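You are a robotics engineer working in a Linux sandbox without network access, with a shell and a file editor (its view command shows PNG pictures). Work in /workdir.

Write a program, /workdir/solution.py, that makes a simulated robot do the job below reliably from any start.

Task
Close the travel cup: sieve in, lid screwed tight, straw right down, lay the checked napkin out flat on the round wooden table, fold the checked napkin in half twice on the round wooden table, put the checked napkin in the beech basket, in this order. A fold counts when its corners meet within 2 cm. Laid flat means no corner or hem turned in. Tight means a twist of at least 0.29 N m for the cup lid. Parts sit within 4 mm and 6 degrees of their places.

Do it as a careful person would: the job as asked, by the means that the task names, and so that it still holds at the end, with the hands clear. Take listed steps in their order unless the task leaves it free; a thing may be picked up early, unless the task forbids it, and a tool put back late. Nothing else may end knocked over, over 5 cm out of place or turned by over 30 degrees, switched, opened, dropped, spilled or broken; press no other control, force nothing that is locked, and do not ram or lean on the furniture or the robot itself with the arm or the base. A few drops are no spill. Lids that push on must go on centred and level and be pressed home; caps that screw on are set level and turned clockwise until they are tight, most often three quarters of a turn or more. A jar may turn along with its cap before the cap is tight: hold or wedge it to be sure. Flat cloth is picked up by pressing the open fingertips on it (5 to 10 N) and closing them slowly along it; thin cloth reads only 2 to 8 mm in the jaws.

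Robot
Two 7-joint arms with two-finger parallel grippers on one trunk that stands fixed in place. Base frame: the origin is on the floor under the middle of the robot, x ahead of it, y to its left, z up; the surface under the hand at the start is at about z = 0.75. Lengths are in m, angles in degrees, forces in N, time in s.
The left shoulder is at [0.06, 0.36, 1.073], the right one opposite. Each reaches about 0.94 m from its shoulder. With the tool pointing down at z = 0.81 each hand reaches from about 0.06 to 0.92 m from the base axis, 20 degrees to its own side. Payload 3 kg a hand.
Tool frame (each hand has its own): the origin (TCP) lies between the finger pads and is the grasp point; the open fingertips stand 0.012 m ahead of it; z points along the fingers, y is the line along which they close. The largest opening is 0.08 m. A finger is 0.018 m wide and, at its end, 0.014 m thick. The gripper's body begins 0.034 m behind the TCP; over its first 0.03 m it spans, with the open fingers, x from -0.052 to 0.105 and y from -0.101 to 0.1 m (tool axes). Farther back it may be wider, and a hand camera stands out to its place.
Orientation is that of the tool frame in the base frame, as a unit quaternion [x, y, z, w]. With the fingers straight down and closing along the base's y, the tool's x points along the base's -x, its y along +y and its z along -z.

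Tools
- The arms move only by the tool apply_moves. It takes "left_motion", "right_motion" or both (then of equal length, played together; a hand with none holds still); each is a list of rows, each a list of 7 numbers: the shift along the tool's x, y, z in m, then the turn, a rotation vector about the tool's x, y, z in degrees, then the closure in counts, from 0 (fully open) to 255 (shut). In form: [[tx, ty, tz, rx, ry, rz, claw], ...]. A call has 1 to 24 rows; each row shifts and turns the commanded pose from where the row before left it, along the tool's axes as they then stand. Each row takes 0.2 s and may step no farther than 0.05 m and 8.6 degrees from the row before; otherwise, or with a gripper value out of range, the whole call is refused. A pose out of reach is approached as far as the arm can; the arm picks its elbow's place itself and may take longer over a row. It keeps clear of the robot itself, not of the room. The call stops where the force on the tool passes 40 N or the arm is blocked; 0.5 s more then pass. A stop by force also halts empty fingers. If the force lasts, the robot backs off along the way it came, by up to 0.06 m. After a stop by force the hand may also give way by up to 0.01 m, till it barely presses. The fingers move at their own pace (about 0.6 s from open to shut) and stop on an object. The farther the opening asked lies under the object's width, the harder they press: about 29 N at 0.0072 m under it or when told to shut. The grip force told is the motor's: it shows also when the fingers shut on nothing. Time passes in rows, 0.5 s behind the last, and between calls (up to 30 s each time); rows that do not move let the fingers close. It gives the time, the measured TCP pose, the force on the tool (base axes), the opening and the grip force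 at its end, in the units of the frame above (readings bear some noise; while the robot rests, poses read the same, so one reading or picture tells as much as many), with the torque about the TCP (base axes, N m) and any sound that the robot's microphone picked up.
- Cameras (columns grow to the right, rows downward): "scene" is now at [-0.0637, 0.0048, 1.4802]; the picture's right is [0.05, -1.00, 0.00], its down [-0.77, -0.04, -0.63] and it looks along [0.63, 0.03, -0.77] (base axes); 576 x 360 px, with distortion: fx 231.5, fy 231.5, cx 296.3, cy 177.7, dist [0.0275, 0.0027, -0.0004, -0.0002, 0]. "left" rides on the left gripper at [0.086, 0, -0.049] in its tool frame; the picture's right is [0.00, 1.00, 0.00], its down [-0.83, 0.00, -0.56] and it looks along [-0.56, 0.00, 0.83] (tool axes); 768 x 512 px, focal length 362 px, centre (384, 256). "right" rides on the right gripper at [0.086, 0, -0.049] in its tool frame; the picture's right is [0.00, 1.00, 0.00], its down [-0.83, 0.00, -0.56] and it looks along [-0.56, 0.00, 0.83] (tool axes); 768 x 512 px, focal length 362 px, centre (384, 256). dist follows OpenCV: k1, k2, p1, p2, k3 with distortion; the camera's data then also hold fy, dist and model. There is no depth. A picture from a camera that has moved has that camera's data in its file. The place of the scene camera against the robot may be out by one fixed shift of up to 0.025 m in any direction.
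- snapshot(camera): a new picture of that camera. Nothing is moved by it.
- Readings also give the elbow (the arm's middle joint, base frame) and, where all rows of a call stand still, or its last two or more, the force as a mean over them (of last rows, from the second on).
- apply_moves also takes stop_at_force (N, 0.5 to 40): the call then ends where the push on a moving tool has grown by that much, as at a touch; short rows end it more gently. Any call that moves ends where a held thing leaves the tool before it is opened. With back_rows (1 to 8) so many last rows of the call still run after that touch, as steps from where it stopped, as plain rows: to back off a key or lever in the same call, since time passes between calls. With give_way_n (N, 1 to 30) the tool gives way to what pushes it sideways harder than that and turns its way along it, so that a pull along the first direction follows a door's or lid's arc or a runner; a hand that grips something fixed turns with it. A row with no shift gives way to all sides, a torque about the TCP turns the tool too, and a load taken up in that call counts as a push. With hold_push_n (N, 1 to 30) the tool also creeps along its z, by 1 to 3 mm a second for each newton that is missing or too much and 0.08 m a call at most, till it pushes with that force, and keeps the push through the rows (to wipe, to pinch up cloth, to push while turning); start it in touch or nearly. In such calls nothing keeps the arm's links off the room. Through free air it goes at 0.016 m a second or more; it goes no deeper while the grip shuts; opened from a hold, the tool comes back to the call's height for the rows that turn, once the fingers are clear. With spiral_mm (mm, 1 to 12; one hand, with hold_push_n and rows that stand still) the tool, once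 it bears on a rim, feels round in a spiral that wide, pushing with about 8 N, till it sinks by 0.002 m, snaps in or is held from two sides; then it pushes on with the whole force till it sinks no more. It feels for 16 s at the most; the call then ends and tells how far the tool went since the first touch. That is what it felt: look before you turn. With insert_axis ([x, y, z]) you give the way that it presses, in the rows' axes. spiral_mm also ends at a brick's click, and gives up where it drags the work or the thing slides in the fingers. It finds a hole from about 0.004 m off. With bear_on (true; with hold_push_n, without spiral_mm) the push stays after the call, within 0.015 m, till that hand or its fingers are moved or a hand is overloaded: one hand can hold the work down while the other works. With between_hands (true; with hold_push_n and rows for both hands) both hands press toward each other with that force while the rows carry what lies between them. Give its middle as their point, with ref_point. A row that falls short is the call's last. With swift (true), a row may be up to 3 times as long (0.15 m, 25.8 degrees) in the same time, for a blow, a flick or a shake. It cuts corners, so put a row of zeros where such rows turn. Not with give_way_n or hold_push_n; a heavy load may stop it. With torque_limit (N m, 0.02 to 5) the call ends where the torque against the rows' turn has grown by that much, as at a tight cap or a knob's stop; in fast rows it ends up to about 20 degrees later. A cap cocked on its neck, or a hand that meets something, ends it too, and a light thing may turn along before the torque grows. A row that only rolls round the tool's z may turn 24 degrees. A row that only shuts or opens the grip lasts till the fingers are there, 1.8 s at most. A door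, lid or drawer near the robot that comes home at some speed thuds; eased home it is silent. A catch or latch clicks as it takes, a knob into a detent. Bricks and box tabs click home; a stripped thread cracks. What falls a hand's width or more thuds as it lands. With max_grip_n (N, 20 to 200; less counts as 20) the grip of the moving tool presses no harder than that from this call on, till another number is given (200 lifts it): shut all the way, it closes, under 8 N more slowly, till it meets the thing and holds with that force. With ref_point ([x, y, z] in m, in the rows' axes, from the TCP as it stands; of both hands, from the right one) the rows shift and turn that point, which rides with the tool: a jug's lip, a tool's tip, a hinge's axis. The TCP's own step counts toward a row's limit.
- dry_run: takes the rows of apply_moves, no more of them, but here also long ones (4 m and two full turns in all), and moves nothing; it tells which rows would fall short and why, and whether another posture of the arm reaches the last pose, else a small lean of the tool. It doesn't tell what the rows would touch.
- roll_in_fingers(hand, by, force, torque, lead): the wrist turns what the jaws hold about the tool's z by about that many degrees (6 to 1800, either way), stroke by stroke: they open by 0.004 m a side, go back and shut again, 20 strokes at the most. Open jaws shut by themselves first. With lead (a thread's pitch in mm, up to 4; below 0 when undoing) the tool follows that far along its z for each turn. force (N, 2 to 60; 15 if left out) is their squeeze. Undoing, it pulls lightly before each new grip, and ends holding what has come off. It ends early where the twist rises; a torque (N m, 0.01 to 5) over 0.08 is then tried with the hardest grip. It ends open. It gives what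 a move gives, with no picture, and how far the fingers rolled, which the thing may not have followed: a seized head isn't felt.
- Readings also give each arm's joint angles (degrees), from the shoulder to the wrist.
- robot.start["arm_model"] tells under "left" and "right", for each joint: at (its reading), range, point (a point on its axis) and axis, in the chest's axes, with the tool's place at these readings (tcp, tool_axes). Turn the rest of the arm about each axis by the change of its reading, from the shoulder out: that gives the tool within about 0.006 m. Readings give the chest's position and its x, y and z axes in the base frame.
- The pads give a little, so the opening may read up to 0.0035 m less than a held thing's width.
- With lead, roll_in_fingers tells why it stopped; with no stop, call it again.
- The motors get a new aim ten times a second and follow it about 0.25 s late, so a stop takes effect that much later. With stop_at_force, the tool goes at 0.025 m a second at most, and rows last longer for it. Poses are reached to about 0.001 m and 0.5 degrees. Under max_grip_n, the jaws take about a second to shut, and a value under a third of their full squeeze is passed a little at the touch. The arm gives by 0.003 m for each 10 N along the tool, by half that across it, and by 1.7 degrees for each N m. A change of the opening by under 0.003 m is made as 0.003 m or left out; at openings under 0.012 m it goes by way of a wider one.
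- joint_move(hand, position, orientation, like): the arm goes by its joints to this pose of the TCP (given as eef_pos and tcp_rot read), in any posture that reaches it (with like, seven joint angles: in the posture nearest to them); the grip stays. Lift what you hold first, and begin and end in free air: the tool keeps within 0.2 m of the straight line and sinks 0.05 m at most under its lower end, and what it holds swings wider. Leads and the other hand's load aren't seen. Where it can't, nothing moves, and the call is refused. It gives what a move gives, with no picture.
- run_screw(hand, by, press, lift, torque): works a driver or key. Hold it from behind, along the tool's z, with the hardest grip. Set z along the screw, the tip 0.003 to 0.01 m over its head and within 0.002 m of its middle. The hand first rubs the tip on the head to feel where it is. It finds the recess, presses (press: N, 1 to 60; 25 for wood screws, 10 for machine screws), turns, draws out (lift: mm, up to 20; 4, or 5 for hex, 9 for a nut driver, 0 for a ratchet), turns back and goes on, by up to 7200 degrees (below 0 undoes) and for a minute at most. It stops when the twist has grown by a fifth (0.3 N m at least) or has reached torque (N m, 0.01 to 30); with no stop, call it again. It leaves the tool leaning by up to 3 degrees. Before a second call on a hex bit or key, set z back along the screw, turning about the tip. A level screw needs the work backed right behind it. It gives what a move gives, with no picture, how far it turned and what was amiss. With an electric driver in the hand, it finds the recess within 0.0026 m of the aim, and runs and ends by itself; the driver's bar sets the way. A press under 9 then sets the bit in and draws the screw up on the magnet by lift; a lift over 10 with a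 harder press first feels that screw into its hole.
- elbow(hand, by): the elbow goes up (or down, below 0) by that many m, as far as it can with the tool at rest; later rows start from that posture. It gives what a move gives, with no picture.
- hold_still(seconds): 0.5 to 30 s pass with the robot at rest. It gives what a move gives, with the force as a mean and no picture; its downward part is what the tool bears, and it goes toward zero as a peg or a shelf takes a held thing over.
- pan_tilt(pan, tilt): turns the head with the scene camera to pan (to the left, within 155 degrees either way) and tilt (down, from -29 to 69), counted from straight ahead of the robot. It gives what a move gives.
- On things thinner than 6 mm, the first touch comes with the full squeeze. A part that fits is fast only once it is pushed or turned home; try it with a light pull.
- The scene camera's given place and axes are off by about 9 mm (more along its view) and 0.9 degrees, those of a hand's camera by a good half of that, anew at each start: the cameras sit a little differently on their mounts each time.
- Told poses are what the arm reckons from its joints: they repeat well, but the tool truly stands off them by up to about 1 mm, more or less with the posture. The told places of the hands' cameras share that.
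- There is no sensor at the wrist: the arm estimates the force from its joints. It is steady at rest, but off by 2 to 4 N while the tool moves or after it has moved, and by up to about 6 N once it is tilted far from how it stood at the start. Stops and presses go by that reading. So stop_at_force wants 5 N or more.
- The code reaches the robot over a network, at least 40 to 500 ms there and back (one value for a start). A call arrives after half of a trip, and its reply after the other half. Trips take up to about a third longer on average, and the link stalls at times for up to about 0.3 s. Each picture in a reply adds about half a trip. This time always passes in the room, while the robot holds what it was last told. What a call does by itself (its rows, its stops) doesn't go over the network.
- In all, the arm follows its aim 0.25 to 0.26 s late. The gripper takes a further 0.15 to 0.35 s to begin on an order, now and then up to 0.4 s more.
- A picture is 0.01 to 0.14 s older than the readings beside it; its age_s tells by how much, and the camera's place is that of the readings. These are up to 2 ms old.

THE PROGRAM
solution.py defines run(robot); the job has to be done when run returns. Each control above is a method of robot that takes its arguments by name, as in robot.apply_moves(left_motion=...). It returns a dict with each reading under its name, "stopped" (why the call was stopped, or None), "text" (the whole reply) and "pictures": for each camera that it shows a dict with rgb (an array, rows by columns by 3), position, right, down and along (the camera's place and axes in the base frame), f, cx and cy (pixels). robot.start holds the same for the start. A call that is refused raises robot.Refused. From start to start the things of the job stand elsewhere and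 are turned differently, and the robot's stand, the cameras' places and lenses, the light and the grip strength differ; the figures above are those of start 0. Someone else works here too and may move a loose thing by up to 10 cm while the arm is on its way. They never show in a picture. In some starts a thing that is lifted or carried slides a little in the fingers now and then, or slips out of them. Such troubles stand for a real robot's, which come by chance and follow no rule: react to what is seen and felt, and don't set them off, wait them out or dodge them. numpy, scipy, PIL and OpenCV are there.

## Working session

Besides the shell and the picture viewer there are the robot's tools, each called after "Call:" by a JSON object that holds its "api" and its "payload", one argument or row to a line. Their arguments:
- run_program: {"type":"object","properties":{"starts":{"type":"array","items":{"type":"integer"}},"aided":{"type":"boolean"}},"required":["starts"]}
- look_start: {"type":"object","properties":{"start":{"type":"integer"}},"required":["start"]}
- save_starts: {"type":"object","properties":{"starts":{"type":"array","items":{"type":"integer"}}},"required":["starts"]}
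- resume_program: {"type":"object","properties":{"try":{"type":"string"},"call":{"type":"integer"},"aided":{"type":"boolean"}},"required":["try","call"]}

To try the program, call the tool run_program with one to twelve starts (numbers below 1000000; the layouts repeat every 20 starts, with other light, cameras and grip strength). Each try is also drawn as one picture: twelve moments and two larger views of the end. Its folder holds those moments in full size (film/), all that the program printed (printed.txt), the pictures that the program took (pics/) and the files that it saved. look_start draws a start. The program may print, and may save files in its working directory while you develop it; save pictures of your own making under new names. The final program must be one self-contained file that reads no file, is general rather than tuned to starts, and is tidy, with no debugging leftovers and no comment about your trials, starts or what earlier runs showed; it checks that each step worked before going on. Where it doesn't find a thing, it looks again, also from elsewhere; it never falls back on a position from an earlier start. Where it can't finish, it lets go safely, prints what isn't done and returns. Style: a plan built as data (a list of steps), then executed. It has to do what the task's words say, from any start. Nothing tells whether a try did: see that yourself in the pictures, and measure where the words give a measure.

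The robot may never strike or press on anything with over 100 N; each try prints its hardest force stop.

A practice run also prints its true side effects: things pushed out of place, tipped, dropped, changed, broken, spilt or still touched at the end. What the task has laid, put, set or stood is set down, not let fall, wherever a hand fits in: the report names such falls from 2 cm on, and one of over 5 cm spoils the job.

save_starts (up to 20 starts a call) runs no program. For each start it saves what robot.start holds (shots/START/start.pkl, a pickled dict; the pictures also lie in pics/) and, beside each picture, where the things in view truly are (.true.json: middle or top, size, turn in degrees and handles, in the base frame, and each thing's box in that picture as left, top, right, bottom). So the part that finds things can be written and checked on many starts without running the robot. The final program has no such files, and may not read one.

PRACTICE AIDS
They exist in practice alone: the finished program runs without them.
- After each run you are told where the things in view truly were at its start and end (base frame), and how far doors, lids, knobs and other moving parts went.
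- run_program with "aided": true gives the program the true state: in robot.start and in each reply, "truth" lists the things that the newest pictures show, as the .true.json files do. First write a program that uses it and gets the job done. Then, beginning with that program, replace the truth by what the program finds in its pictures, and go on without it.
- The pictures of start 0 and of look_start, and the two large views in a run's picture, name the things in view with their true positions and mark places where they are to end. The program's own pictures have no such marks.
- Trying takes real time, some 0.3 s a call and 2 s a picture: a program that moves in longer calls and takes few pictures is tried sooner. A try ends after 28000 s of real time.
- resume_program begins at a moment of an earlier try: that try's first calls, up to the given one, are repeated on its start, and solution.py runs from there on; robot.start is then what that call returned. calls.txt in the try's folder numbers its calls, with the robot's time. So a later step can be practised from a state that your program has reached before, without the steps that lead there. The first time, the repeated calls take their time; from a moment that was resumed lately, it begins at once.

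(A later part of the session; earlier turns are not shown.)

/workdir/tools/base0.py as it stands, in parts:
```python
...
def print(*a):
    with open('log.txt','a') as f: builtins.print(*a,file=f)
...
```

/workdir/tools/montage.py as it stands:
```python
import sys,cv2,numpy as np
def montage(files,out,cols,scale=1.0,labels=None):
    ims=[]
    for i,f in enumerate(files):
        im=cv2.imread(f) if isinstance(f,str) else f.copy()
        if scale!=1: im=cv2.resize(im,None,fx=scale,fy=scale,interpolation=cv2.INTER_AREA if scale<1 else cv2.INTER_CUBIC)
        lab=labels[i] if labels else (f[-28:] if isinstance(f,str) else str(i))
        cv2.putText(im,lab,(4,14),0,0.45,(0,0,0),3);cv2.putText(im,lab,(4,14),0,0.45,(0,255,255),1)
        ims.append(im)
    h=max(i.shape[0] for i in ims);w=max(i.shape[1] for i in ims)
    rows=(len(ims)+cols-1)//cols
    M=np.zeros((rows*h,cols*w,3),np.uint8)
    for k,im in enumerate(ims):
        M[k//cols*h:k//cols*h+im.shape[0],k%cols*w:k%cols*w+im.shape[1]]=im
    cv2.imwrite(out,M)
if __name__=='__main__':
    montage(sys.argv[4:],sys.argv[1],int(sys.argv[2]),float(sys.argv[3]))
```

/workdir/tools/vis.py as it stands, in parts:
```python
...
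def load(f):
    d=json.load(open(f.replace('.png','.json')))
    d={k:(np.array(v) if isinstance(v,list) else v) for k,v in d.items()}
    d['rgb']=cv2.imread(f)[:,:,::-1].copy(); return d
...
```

View /workdir/tmp/m.png

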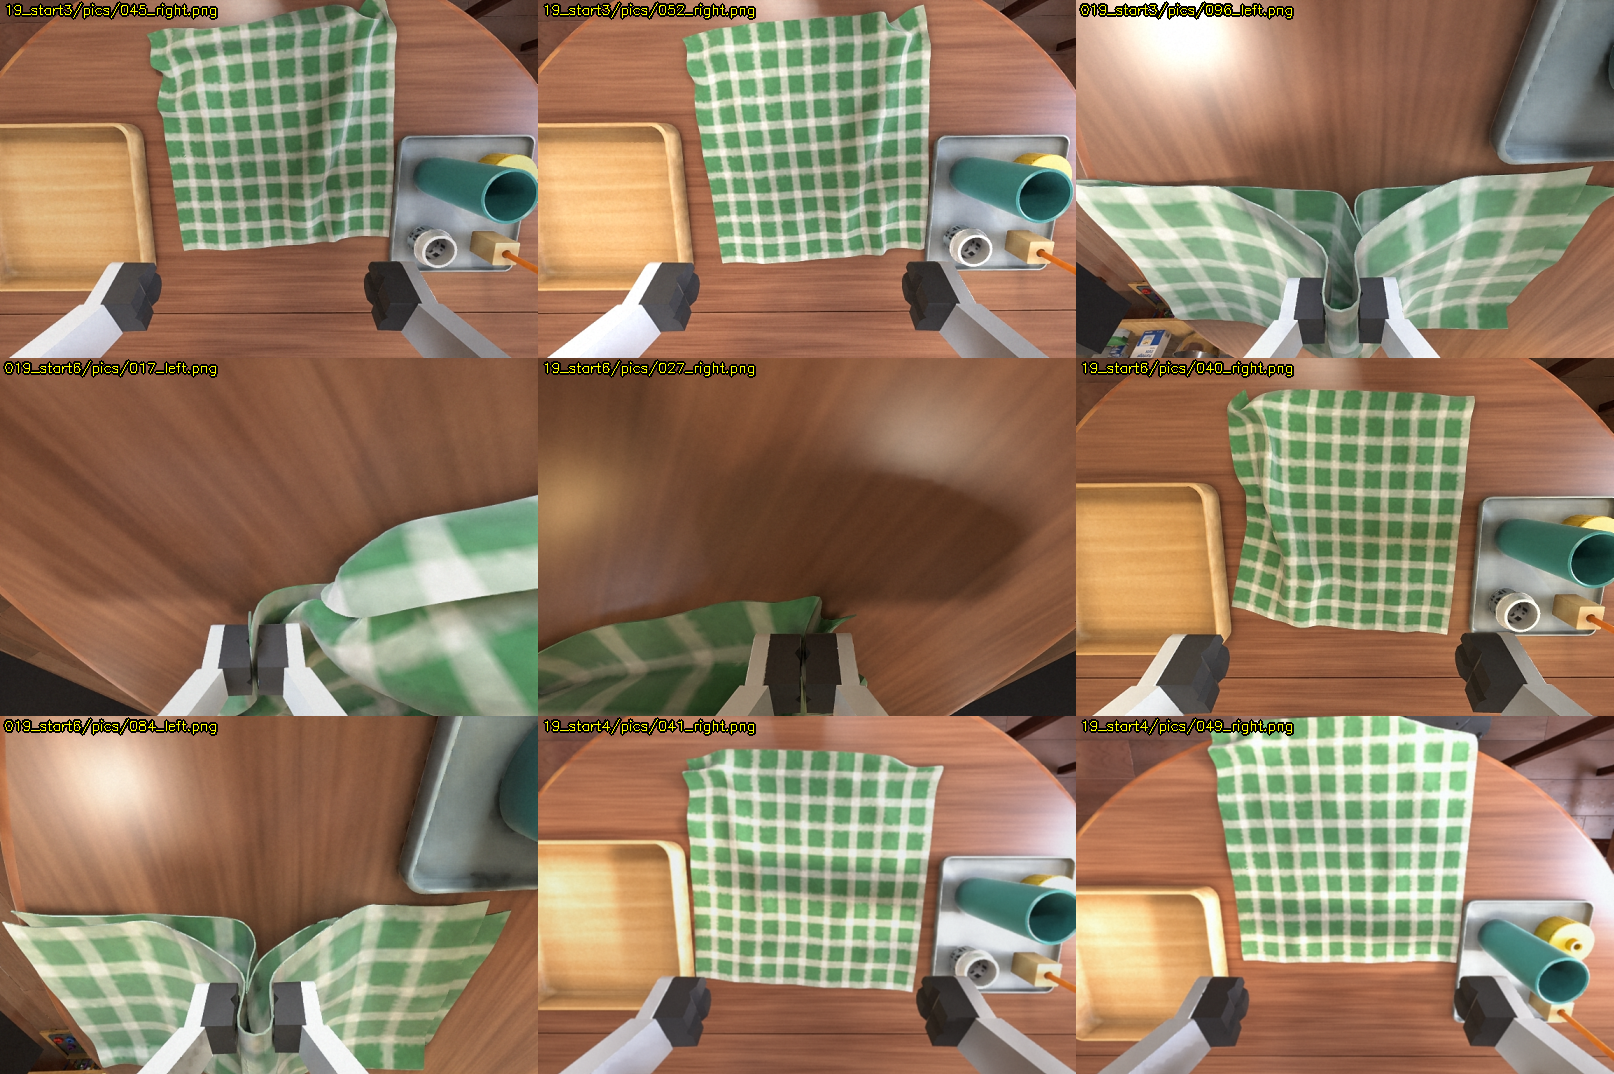

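```bash
cd /workdir; cat runs/011*/printed.txt | cut -c1-120; cat tools/kin.py; cat tmp/cal2.py; grep -n "max_grip" tmp/e12.py | head -5
```

```text
0.03 4 steps 0.466 -0.421 0.7638 4.2 0.7639 3.6 0.0003 -> 0.0003 0.0  
; 0.05 10 steps 0.463 -0.212 0.7781 -0.2 0.7638 3.1 0.0018 -> 0.0018 23.0  
; 0.04 10 slow 0.575 -0.266 0.7637 10.3 0.7638 8.6 0.0095 -> 0.0018 23.1  
; 0.03 10 steps 0.665 -0.327 0.7638 10.3 0.7638 9.7 0.0 -> 0.0 17.9  
; 0.04 4 slow 0.466 -0.36 0.7639 0.1 0.7637 3.2 0.0021 -> 0.0021 23.1  
; 0.03 4 slow 0.576 -0.429 0.7638 4.7 0.7638 4.6 0.0018 -> 0.0018 22.8  
; 0.05 4 one 0.568 -0.229 0.7637 4.2 0.7637 4.1 0.0021 -> 0.0021 2.8  
; 0.03 10 slow 0.68 -0.265 0.7635 10.0 0.7635 9.8 0.0 -> 0.0 18.0  
; 0.04 10 steps 0.477 -0.319 0.7634 11.0 0.7635 10.6 0.0024 -> 0.0021 2.9  
; 0.03 4 one 0.572 -0.363 0.7636 4.9 0.7636 4.2 0.0014 -> 0.0 18.1  
; 0.05 10 one 0.67 -0.412 0.7634 10.3 0.7635 9.4 0.0021 -> 0.0021 22.8  
; 0.05 4 slow 0.661 -0.23 0.7636 6.7 0.7636 5.7 0.0018 -> 0.0018 23.2  
; 0.03 10 one 0.466 -0.274 0.7636 9.6 0.7635 10.7 0.0018 -> 0.0018 22.8  
; 0.04 4 one 0.564 -0.312 0.7637 3.5 0.7636 5.4 0.0021 -> 0.0021 4.7  
; 0.04 4 steps 0.662 -0.369 0.7636 3.4 0.7636 3.8 0.0021 -> 0.0021 23.1  
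; 0.04 10 one 0.476 -0.423 0.7635 10.2 0.7636 11.1 0.0046 -> 0.0018 23.2  
; 0.05 10 slow 0.473 -0.222 0.7911 3.2 0.7853 0.8 0.0 -> 0.0 3.9  
; 0.05 4 steps 0.562 -0.279 0.7637 4.5 0.7637 5.5 0.0021 -> 0.0021 4.4  
; 905.3119204044342; 
import pickle,numpy as np,sys
from scipy.spatial.transform import Rotation as Rot
from scipy.optimize import least_squares
sys.path.insert(0,'/workdir/tools')
from base1 import frame,u
M=pickle.load(open('/workdir/shots/0/start.pkl','rb'))['arm_model']
def fk(h,q):
    m=M[h]; R=np.eye(3); t=np.zeros(3); pts=[]
    for a,p,ax,x in zip(m['at'],m['point'],m['axis'],q):
        pts.append(R@p+t)
        Q=Rot.from_rotvec(np.array(ax)*(x-a),degrees=True).as_matrix(); t=t+R@(p-Q@p); R=R@Q
    return R@m['tcp']+t+[0,0,1.073],R@np.array(m['tool_axes']).T,np.array(pts)+[0,0,1.073]
def ik(h,p,R,q0,wt=0.0002):
    lo,hi=np.array(M[h]['range']).T
    def f(q):
        a,A,_=fk(h,q); return np.r_[a-p,0.2*Rot.from_matrix(A@R.T).as_rotvec(),wt*np.radians(q-q0)]
    r=least_squares(f,np.clip(q0,lo+3,hi-3),bounds=(lo+2,hi-2)); return r.x,np.linalg.norm(r.fun[:6])
import sys,glob,re,time,itertools; sys.path.insert(0,'/workdir/tools'); sys.path.insert(0,'/workdir/tmp')
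from vis import *
from cal import axes,fixed,rays,bore,tri
from scipy.spatial.transform import Rotation as Rot
from scipy.optimize import least_squares
from scipy.sparse import coo_matrix
from scipy.sparse.csgraph import connected_components
def tracks(cs):
    sift=cv2.SIFT_create(2500,contrastThreshold=0.008,edgeThreshold=20,enable_precise_upscale=True)
    F=[]
    for c in cs:
        k,d=sift.detectAndCompute(cv2.cvtColor(c['rgb'],cv2.COLOR_RGB2GRAY),None); F.append((np.array([p.pt for p in k]),np.sqrt(d/d.sum(1)[:,None])))
    first=np.cumsum([0]+[len(f[0]) for f in F]); links=[]
    for i,j in itertools.combinations(range(len(cs)),2):
        m=np.array([(p.queryIdx,p.trainIdx) for p,q in cv2.BFMatcher().knnMatch(F[i][1],F[j][1],k=2) if p.distance<0.8*q.distance])
        a,b=F[i][0][m[:,0]],F[j][0][m[:,1]]
        t=cs[j]['position']-cs[i]['position']; p,q=rays(cs[i],a),rays(cs[j],b); n,k=np.cross(t,p),np.cross(t,q)
        ok=(np.abs((n*q).sum(1))/np.sqrt((n*n).sum(1)+(k*k).sum(1))<0.05)&(np.linalg.norm(a-b,axis=1)>5)&((n*np.cross(p,q)).sum(1)>0)
        links.append(m[ok]+[first[i],first[j]])
    L=np.vstack(links); lab=connected_components(coo_matrix((np.ones(len(L)),L.T),shape=(first[-1],)*2),directed=False)[1]
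    view=np.repeat(np.arange(len(cs)),np.diff(first)); uv=np.vstack([f[0] for f in F])
    cnt=np.bincount(lab); uniq=np.bincount(np.unique(lab*len(cs)+view)//len(cs))
    ok=((cnt>=2)&(cnt==uniq))[lab]
    return view[ok],np.unique(lab[ok],return_inverse=True)[1],uv[ok]
def calibrate(cs,T,loose=False):
    view,lab,uv=T; N=len(cs)
    P0=np.array([c['position'] for c in cs]); A0=np.array([axes(c) for c in cs])
    xy=(uv+0.5-[384,256])/362.5
    def miss(x,view,lab,xy):
        X=x[:6]+(x[6:].reshape(N,6) if len(x)>6 else np.zeros((N,6)))
        P=(P0+np.einsum('nij,nj->ni',A0,X[:,:3]))[view]; A=(A0@Rot.from_rotvec(X[:,3:]).as_matrix())[view]
        d=np.einsum('nij,nj->ni',A,np.c_[xy,np.ones(len(xy))]); d/=np.linalg.norm(d,axis=1)[:,None]
        M=np.eye(3)-d[:,:,None]*d[:,None,:]; S=np.zeros((lab.max()+1,3,3))+1e-9*np.eye(3); b=np.zeros((lab.max()+1,3))
        np.add.at(S,lab,M); np.add.at(b,lab,np.einsum('nij,nj->ni',M,P))
        Q=np.einsum('nji,nj->ni',A,np.linalg.solve(S,b[...,None])[...,0][lab]-P)
        return 362.5*(Q[:,:2]/Q[:,2:]-xy)
    x=np.zeros(6); prior=np.array([0.005]*3+[0.01]*3)
    for gate in (20,4,2):
        e=np.linalg.norm(miss(x,view,lab,xy),axis=1); worst=np.zeros(lab.max()+1); np.maximum.at(worst,lab,e); k=(worst<gate)[lab]
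        if gate==2 and loose: x=np.r_[x,np.zeros(6*N)]; prior=np.r_[prior,np.tile([0.0004]*3+[0.0015]*3,N)]
        r=least_squares(lambda x:np.r_[miss(x,view[k],lab[k],xy[k]).ravel(),0.5*x/prior],x,loss='soft_l1' if gate==2 else 'cauchy',f_scale=gate/4,x_scale=prior,max_nfev=15); x=r.x
    sd=np.sqrt(np.diag(np.linalg.inv(r.jac.T@r.jac)))*0.5
    return x,k.sum(),np.median(np.abs(r.fun[:-len(x)])),sd[:6]
def fromtcp(c,p,q):
    R=Rot.from_quat(q).as_matrix(); return dict(c,position=p+R@[0.086,0,-0.049],right=R[:,1],down=R@[-0.827,0,-0.5622],along=R@[-0.5622,0,0.827])
if __name__=='__main__':
  for s,O in ((0,(0,0,0)),(2,(0,0,0)),(1,(.05,.1,0)),(15,(.1,0,0))):
    cs=[load(f) for f in sorted(glob.glob(f'runs/009_start{s}/pics/*_right.png'))[1:9]]
    ps=[[np.array(eval(x)) for x in re.findall(r'\[[^]]*,[^]]*\]',l)] for l in open(f'runs/009_start{s}/log.txt') if l.startswith('MOUNT')]
    t=time.time(); T=tracks(cs); print(s,len(T[0]),round(time.time()-t,1))
    for name,v,loose in (('told',cs,0),('tcp ',[fromtcp(c,*p) for c,p in zip(cs,ps)],0),('toldL',cs,1)):
        t=time.time(); x,n,e,sd=calibrate(v,T,loose); v=[fixed(c,x) for c in v]
        P=np.array([.611,-.054,.794])+O; uv=[bore(c,P) if i in(0,3,5) else None for i,c in enumerate(v)]; Q=tri(v,uv)
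        print('  ',name,np.round(x[:6]*1000,1),n,round(e,3),np.round(sd*1000,2),'lid',np.round((Q-P)*1000,1),round(time.time()-t,1),np.round(x[6:].reshape(-1,6).std(0)*1000,2) if loose else '')
```

```bash
cd /workdir; python3 -c "
import pickle
M=pickle.load(open('shots/0/start.pkl','rb'))['arm_model']
for h in M: print(h,M[h]['range'] if isinstance(M[h],dict) else M[h])
print(M['right'])
"; grep -n "" runs/019_start10/log.txt | sed -n '/seen \[\[428/,+14p' | cut -c1-260; cat runs/019_start10/pics/071_right.json | head -c 900; ls runs/019_start10
```

```text
left [[-164.0, 164.0], [-99.0, 99.0], [-164.0, 164.0], [6.0, 174.0], [-164.0, 164.0], [-33.0, 179.0], [-209.0, 119.0]]
right [[-164.0, 164.0], [-99.0, 99.0], [-164.0, 164.0], [6.0, 174.0], [-164.0, 164.0], [-33.0, 179.0], [-209.0, 119.0]]
{'at': [5.41, -18.47, 8.49, 127.53, 2.83, 70.8, 12.55], 'range': [[-164.0, 164.0], [-99.0, 99.0], [-164.0, 164.0], [6.0, 174.0], [-164.0, 164.0], [-33.0, 179.0], [-209.0, 119.0]], 'point': [[0.06, -0.36, 0.0], [0.06, -0.36, 0.0], [-0.0397, -0.3694, 0.2997], [0.0362, -0.35, 0.3256], [0.4158, -0.2614, 0.2769], [0.4158, -0.2614, 0.2769], [0.5016, -0.2424, 0.1699]], 'axis': [[0.0, 0.0, 1.0], [-0.0942, 0.9956, 0.0], [-0.3154, -0.0298, 0.9485], [-0.2327, 0.9714, -0.0468], [0.9217, 0.2049, -0.3294], [-0.2171, 0.9762, -0.0002], [-0.0004, -0.0003, -1.0]], 'slides': [False, False, False, False, False, False, False], 'tcp': [0.5016, -0.2424, 0.0699], 'tool_axes': [[-1.0, 0.0002, 0.0004], [0.0002, 1.0, -0.0003], [-0.0004, -0.0003, -1.0]]}
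62:SAY seen [[428,-521],[451,-218]] 70 -50
63:t=89.5 r [0.3694,-0.4202,0.8992] az=290 e=[-0.6,-0.2,-0.8][-0.0,0.0,0.3] F=[-1.6,1.0,2.3] T=0.11 w=0.0798 g=0.0 q=[15,-24,-33,170,-23,32,-105]  
64:t=93.9 r [0.347,-0.3989,0.7652] az=295 e=[0.1,-1.1,-0.8][-0.2,0.0,-0.2] F=[-1.9,-0.3,2.4] T=0.06 w=0.0417 g=0.0 q=[-111,-29,126,162,90,23,-186]  
65:t=95.7 r [0.3468,-0.3984,0.7645] az=295 e=[-0.1,-0.6,-1.5][-0.2,0.1,0.1] F=[-0.6,-1.0,0.3] T=-0.03 w=0.0417 g=0.1 q=[-111,-29,127,162,90,23,-186] stopped in row 4 (right hand): the force on the tool passed its limit at 40 N (the readings are from after the 
66:t=97.6 r [0.3464,-0.3991,0.7636] az=295 e=[-0.4,-0.7,-0.9][-0.0,-0.1,-0.1] F=[0.0,1.7,11.9] T=-0.07 w=0.0 g=8.2 q=[-111,-29,127,162,91,23,-186] stopped in row 1 (right hand): the force on the tool passed its limit at 40 N (the readings are from after the st
67:SAY stop 0.0
68:t=98.8 r [0.3461,-0.3993,0.7639] az=295 e=[-0.3,-0.2,0.3][0.0,-0.1,-0.1] F=[-1.4,0.1,3.1] T=-0.03 w=0.0 g=8.0 q=[-111,-29,127,162,91,23,-186]  ['stops so far: 2,the hardest at 40 N']
69:t=100.5 r [0.3468,-0.3991,0.7805] az=295 e=[0.4,0.0,2.0][0.0,-0.1,-0.1] F=[-1.2,0.9,0.6] T=-0.09 w=0.0 g=8.3 q=[-107,-25,121,164,83,21,-181]  ['stops so far: 2,the hardest at 40 N']
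70:SAY weak 0.0 8.3
71:SAY miss r
72:t=104.5 r [0.4201,-0.3756,0.973] az=230 e=[-0.2,0.2,0.2][-0.1,-0.2,-0.1] F=[-0.9,-0.4,1.1] T=-0.04 w=0.0798 g=0.1 q=[-74,-64,76,148,43,76,-86]  ['stops so far: 2,the hardest at 40 N']
73:NAP right [[643,-345,751],[668,-428,751],[421,-523,751],[451,-218,769]] 0.47 0.798 [[668,-428,751],[632,-269,758],[450,-212,756],[421,-523,751]]
74:SAY seen [[421,-523],[451,-218]] 63 -49
75:t=107.3 r [0.3694,-0.4195,0.9007] az=290 e=[-0.6,0.5,0.7][-0.0,0.1,-0.1] F=[-0.3,0.0,1.4] T=0.0 w=0.0798 g=0.1 q=[-65,-41,67,167,55,47,-158]  ['stops so far: 2,the hardest at 40 N']
76:t=109.1 r [0.3433,-0.4024,0.7656] az=288 e=[0.7,-0.2,-0.4][-0.2,-0.2,-0.0] F=[-0.8,0.3,3.2] T=0.04 w=0.0417 g=0.0 q=[-109,-30,124,162,91,24,-180]  ['stops so far: 2,the hardest at 40 N']
{"position": [0.3833, -0.4776, 0.8297], "right": [-0.9061, -0.4231, 0.0013], "down": [-0.3499, 0.7509, 0.5602], "along": [-0.238, 0.507, -0.8284], "f": 362.5, "cx": 384.0, "cy": 256.0, "age_s": 0.018}calls.txt
film
film.png
log.txt
pics
printed.txt
solution.py
```

```bash
cd /workdir; cat tmp/e9.py; df -h . | tail -1; cat tools/vis.py; head -c 1500 shots/0/pics/000_scene.true.json
```

```text
def run(robot):
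    b=Bot(robot); H='right'; t0=time.time()
    O=np.array(truth(robot.start,'round wooden table')['top'])-[0.833,-0.381,0.75]
    def at(*p): return O+np.array(p)
    say=lambda *a: builtins.print(*a,end='; ')
    go=lambda *w,**k: b.go(H,*w,**k)
    W={}; tilt={}
    def note(r):
        for x in r['truth']:
            k=x['name'].split()[-1]
            if k in('cup','sieve','lid','straw','tray'): W[k]=np.array(x['centre']); tilt[k]=x['tilt']
        log('TRUTH',' '.join(f"{x['name'].split()[-1]}{np.round((x['centre']-O)*1000).astype(int).tolist()}t{x.get('tilt')}y{x.get('yaw'):.0f}".replace(', ',',') for x in r['truth'] if x['name'].split()[-1] in W))
    def see(c='right'):
        r=robot.snapshot(camera=c); note(r); p=r['pictures'][c]; R=b.rot(H)
        if c==H: log('MOUNT',R.T@(np.array(p['position'])-b.pos(H)),R.T@p['along'],b.last[H+'_eef_pos'],b.last[H+'_tcp_rot'])
    note(robot.start)
    SIZE={'cup':(0.027,0.06),'sieve':(0.027,0.02),'lid':(0.031,0.02),'straw':(0.004,0.095)}
    def others(k): return np.vstack([post(W[j],r,W[j][2]-h,W[j][2]+h) for j,(r,h) in SIZE.items() if j!=k]+([post(block,0.02,0.75,0.794)] if k!='straw' else []))
    block=W['straw'].copy()
    def pick(k,dz,w,held,grip,top,like):
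        for n in range(4):
            if tilt[k]>10: say(k,'lies',tilt[k],W[k]-O); see('scene'); raise StopIteration
            P=W[k].copy(); c,az,lean=best_grasp(H,P+dz*Z,w,others(k),0.045 if k=='straw' else 0.15,like); log('GRASP',k,c,az,lean)
            safe=max(0.95,P[2]+SIZE[k][1]+0.022)
            go(dict(z=max(b.aim[H][2],0.97)) if b.aim[H][2]<0.965 else {},dict(p=P[:2],z=safe,az=az,lean=lean,w=w)); see()
            def moved():
                d=np.linalg.norm((W[k]-P)[:2])
                if d>0.003: say(k,'moved',np.round((W[k]-P)*1000),'at z',b.pos(H)[2])
                return d>0.003
            if moved(): continue
            if k!='straw':
                stop=go(dict(z=P[2]+SIZE[k][1]+0.025)); see()
                if moved() or stop: continue
            stop=go(dict(z=P[2]+dz),stop_at_force=7); see()
            if moved() or stop: say(stop); continue
            go(dict(w=0),max_grip_n=grip)
            if abs(b.width(H)-held)>0.003: say(k,'width',b.width(H)); go(dict(w=w)); go(dict(z=0.97)); see(); continue
            stop=go(dict(d=0.045*Z),step=0.015) or (go(dict(z=top)) if k!='straw' else go(dict(p=0.7*P[:2]+0.3*W['cup'][:2],z=1.02),dict(p=0.5*P[:2]+0.5*W['cup'][:2],z=top)))
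            if not stop: see(); stop=go(dict(p=W['cup'][:2],az=like if k=='lid' else az,lean=np.linalg.norm(lean)*np.sign(lean@u(az)[:2])*u(like if k=='lid' else az)))
            if not stop and b.width(H)>0.002: return
            say(k,'lost at',b.pos(H)-O); go(dict(w=0.08)); go(look(at(0.64,-0.1,0.8),0.29,200,(0,0),15)); see(); see('scene'); say('now',W[k]-O,tilt[k])
        raise StopIteration
    def over(k,z):
        see(); off=W[k]-b.pos(H); say(k,'off',np.round(off*1000),tilt[k]); go(dict(p=(W['cup']-off)[:2],z=z)); see()
        if np.linalg.norm((W[k]-W['cup'])[:2])>0.0025: say('again',np.round((W[k]-W['cup'])*1000)); go(dict(d=(W['cup']-W[k])*[1,1,0]))
    try:
        b.go('left',dict(p=at(0.45,0.2,1.05)))
        for tgt,dist,az,t in(((0.62,-0.1,0.8),0.29,115,0),((0.62,-0.24,0.8),0.29,115,0),((0.6,-0.3,0.78),0.25,200,-20),((0.62,-0.14,0.8),0.29,200,-20),((0.55,-0.2,0.8),0.33,200,10),((0.62,-0.1,0.8),0.29,290,0),((0.56,-0.26,0.78),0.29,300,0),((0.62,-0.16,0.8),0.3,350,-10)):
            go(look(at(*tgt),dist,az,t*u(az)[:2],15)); see()
        pick('sieve',0.0205,0.07,0.0453,20,0.94,320); over('sieve',0.925)
        go(dict(z=0.87),step=0.01,stop_at_force=7); say('z',b.pos(H)[2])
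        go(dict(w=0.07)); go(dict(z=0.97)); see()
        pick('lid',0.005,0.08,0.0603,200,0.95,350); over('lid',0.925)
        go(dict(z=0.87),step=0.01,stop_at_force=7); say('z',b.pos(H)[2]); go(dict(w=0.08)); see()
        C=W['cup']*[1,1,0]+0.818*Z; az=-10
        b.go('left',dict(p=at(0.47,0.12,1.0),az=60,lean=85*u(60)),dict(p=C-0.12*u(az)+[0,0.05,0.08],az=az,lean=90*u(az)),dict(p=C-0.07*u(az))); see('left')
        stop=b.go('left',dict(p=C),stop_at_force=7); see('left'); see('scene')
        if stop or np.linalg.norm(b.pos('left')-C)>0.004: say('left short',b.pos('left')-C,stop); raise StopIteration
        b.go('left',dict(w=0),max_grip_n=200); see(); say('hold',b.width('left'),b.last['left_grasp_force'])
        z=b.pos(H)[2]
        for k in range(9):
            go(dict(p=W['lid'][:2],z=z,az=380,lean=(0,0)),turn=15); go(dict(w=0))
            done=go(dict(turn=-60,d=-0.0007*Z),turn=3,torque_limit=0.45); z=b.pos(H)[2]; b.show('left'); see()
            if done:
                say('stroke',k,b.last[H+'_ft_torque'][2],done[:90])
                for lim in (0.15,0.15):
                    go(dict(turn=-8),turn=1,torque_limit=lim); b.show('left'); see()
            go(dict(w=0.08))
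            if done: break
        go(dict(z=1.0)); b.go('left',dict(w=0.08)); b.go('left',dict(p=C-0.08*u(az)),dict(p=C-0.13*u(az)+0.07*Z)); see()
        pick('straw',0.076,0.04,0.0074,20,1.10,200); over('straw',1.09); see('left')
        go(dict(z=0.92),step=0.01,stop_at_force=8); say('z',b.pos(H)[2])
        go(dict(w=0.05)); go(dict(d=0.07*Z)); see()
    except StopIteration: say('gave up')
/dev/vda        252G  2.7G   79G   4% /
import json,cv2,numpy as np,glob,os,sys
sys.path.insert(0,os.path.dirname(__file__))
from montage import montage
np.set_printoptions(precision=4,suppress=True,linewidth=160)
def load(f):
    d=json.load(open(f.replace('.png','.json')))
    d={k:(np.array(v) if isinstance(v,list) else v) for k,v in d.items()}
    d['rgb']=cv2.imread(f)[:,:,::-1].copy(); return d
def project(c,P):
    D=np.asarray(P,float)-c['position']; z=D@c['along']; x=D@c['right']/z; y=D@c['down']/z
    if 'dist' in c:
        k1,k2,p1,p2,k3=c['dist']; r=x*x+y*y; g=1+k1*r+k2*r*r+k3*r**3
        x,y=x*g+2*p1*x*y+p2*(r+2*x*x),y*g+p1*(r+2*y*y)+2*p2*x*y
    return np.stack([c['cx']+c['f']*x,c['cy']+c.get('fy',c['f'])*y],-1)
def ortho(c,x0=0.3,x1=0.85,y0=-0.8,y1=0.0,z=0.75,res=0.001,grid=True):
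    X,Y=np.meshgrid(np.arange(x1,x0,-res),np.arange(y1,y0,-res),indexing='ij')
    P=np.stack([X,Y,np.full_like(X,z)],-1)
    uv=project(c,P).astype(np.float32)-0.5
    uv[((P-c['position'])@c['along'])<0.01]=-9
    im=cv2.remap(c['rgb'][:,:,::-1].copy(),uv[...,0],uv[...,1],cv2.INTER_LINEAR)
    if grid:
        for x in np.arange(np.ceil(x0/0.05)*0.05,x1,0.05):
            r=int(round((x1-x)/res)); cv2.putText(im,f'{x:.2f}',(2,r),0,0.35,(255,255,0),1)
            for y in np.arange(np.ceil(y0/0.05)*0.05,y1,0.05):
                cc=int(round((y1-y)/res)); cv2.drawMarker(im,(cc,r),(255,255,0),cv2.MARKER_CROSS,5)
                cv2.putText(im,f'{y:.2f}',(cc-16,im.shape[0]-4),0,0.33,(255,255,0),1)
    return im
def lastrun(k=1): return sorted(glob.glob('/workdir/runs/*'))[-k]
{"time_s": 0.0, "things": [{"name": "travel cup", "centre": [0.611, -0.141, 0.814], "size": [0.054, 0.053, 0.12], "yaw": -90.0, "tilt": 0, "foot_top_z": [0.754, 0.874], "box": [334, 134, 352, 165]}, {"name": "pip sieve", "centre": [0.708, -0.143, 0.773], "size": [0.054, 0.054, 0.039], "yaw": -90.0, "tilt": 0, "foot_top_z": [0.754, 0.793], "box": [334, 135, 340, 147]}, {"name": "drinking straw", "centre": [0.711, -0.056, 0.849], "size": [0.008, 0.008, 0.19], "yaw": -90.0, "tilt": 0, "foot_top_z": [0.754, 0.944], "box": [320, 107, 325, 138]}, {"name": "cup lid", "centre": [0.611, -0.054, 0.774], "size": [0.061, 0.061, 0.04], "yaw": -90.0, "tilt": 0, "foot_top_z": [0.754, 0.794], "box": [313, 149, 328, 166]}, {"name": "checked napkin", "centre": [0.548, -0.379, 0.767], "corners": [[0.65, -0.32, 0.752], [0.589, -0.266, 0.764], [0.416, -0.409, 0.751], [0.563, -0.534, 0.751]], "top_z": 0.801, "own_corners": [[0.65, -0.32, 0.752], [0.642, -0.41, 0.751], [0.563, -0.534, 0.751], [0.457, -0.339, 0.752]], "lies_open":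 0.32, "box": [372, 152, 449, 201]}, {"name": "round wooden table", "top": [0.833, -0.381, 0.75], "size": [0.96, 0.96], "yaw": -90.0}, {"name": "beech basket inside", "top": [0.651, -0.656, 0.755], "size": [0.22, 0.22], "yaw": -90.0}, {"name": "cup tray", "centre": [0.656, -0.101, 0.772], "size": [0.18, 0.2, 0.044], "yaw": -90.0, "tilt": 0, "foot_top_z": [0.75, 0.794], "box": [310, 135, 354, 170]}]}
```

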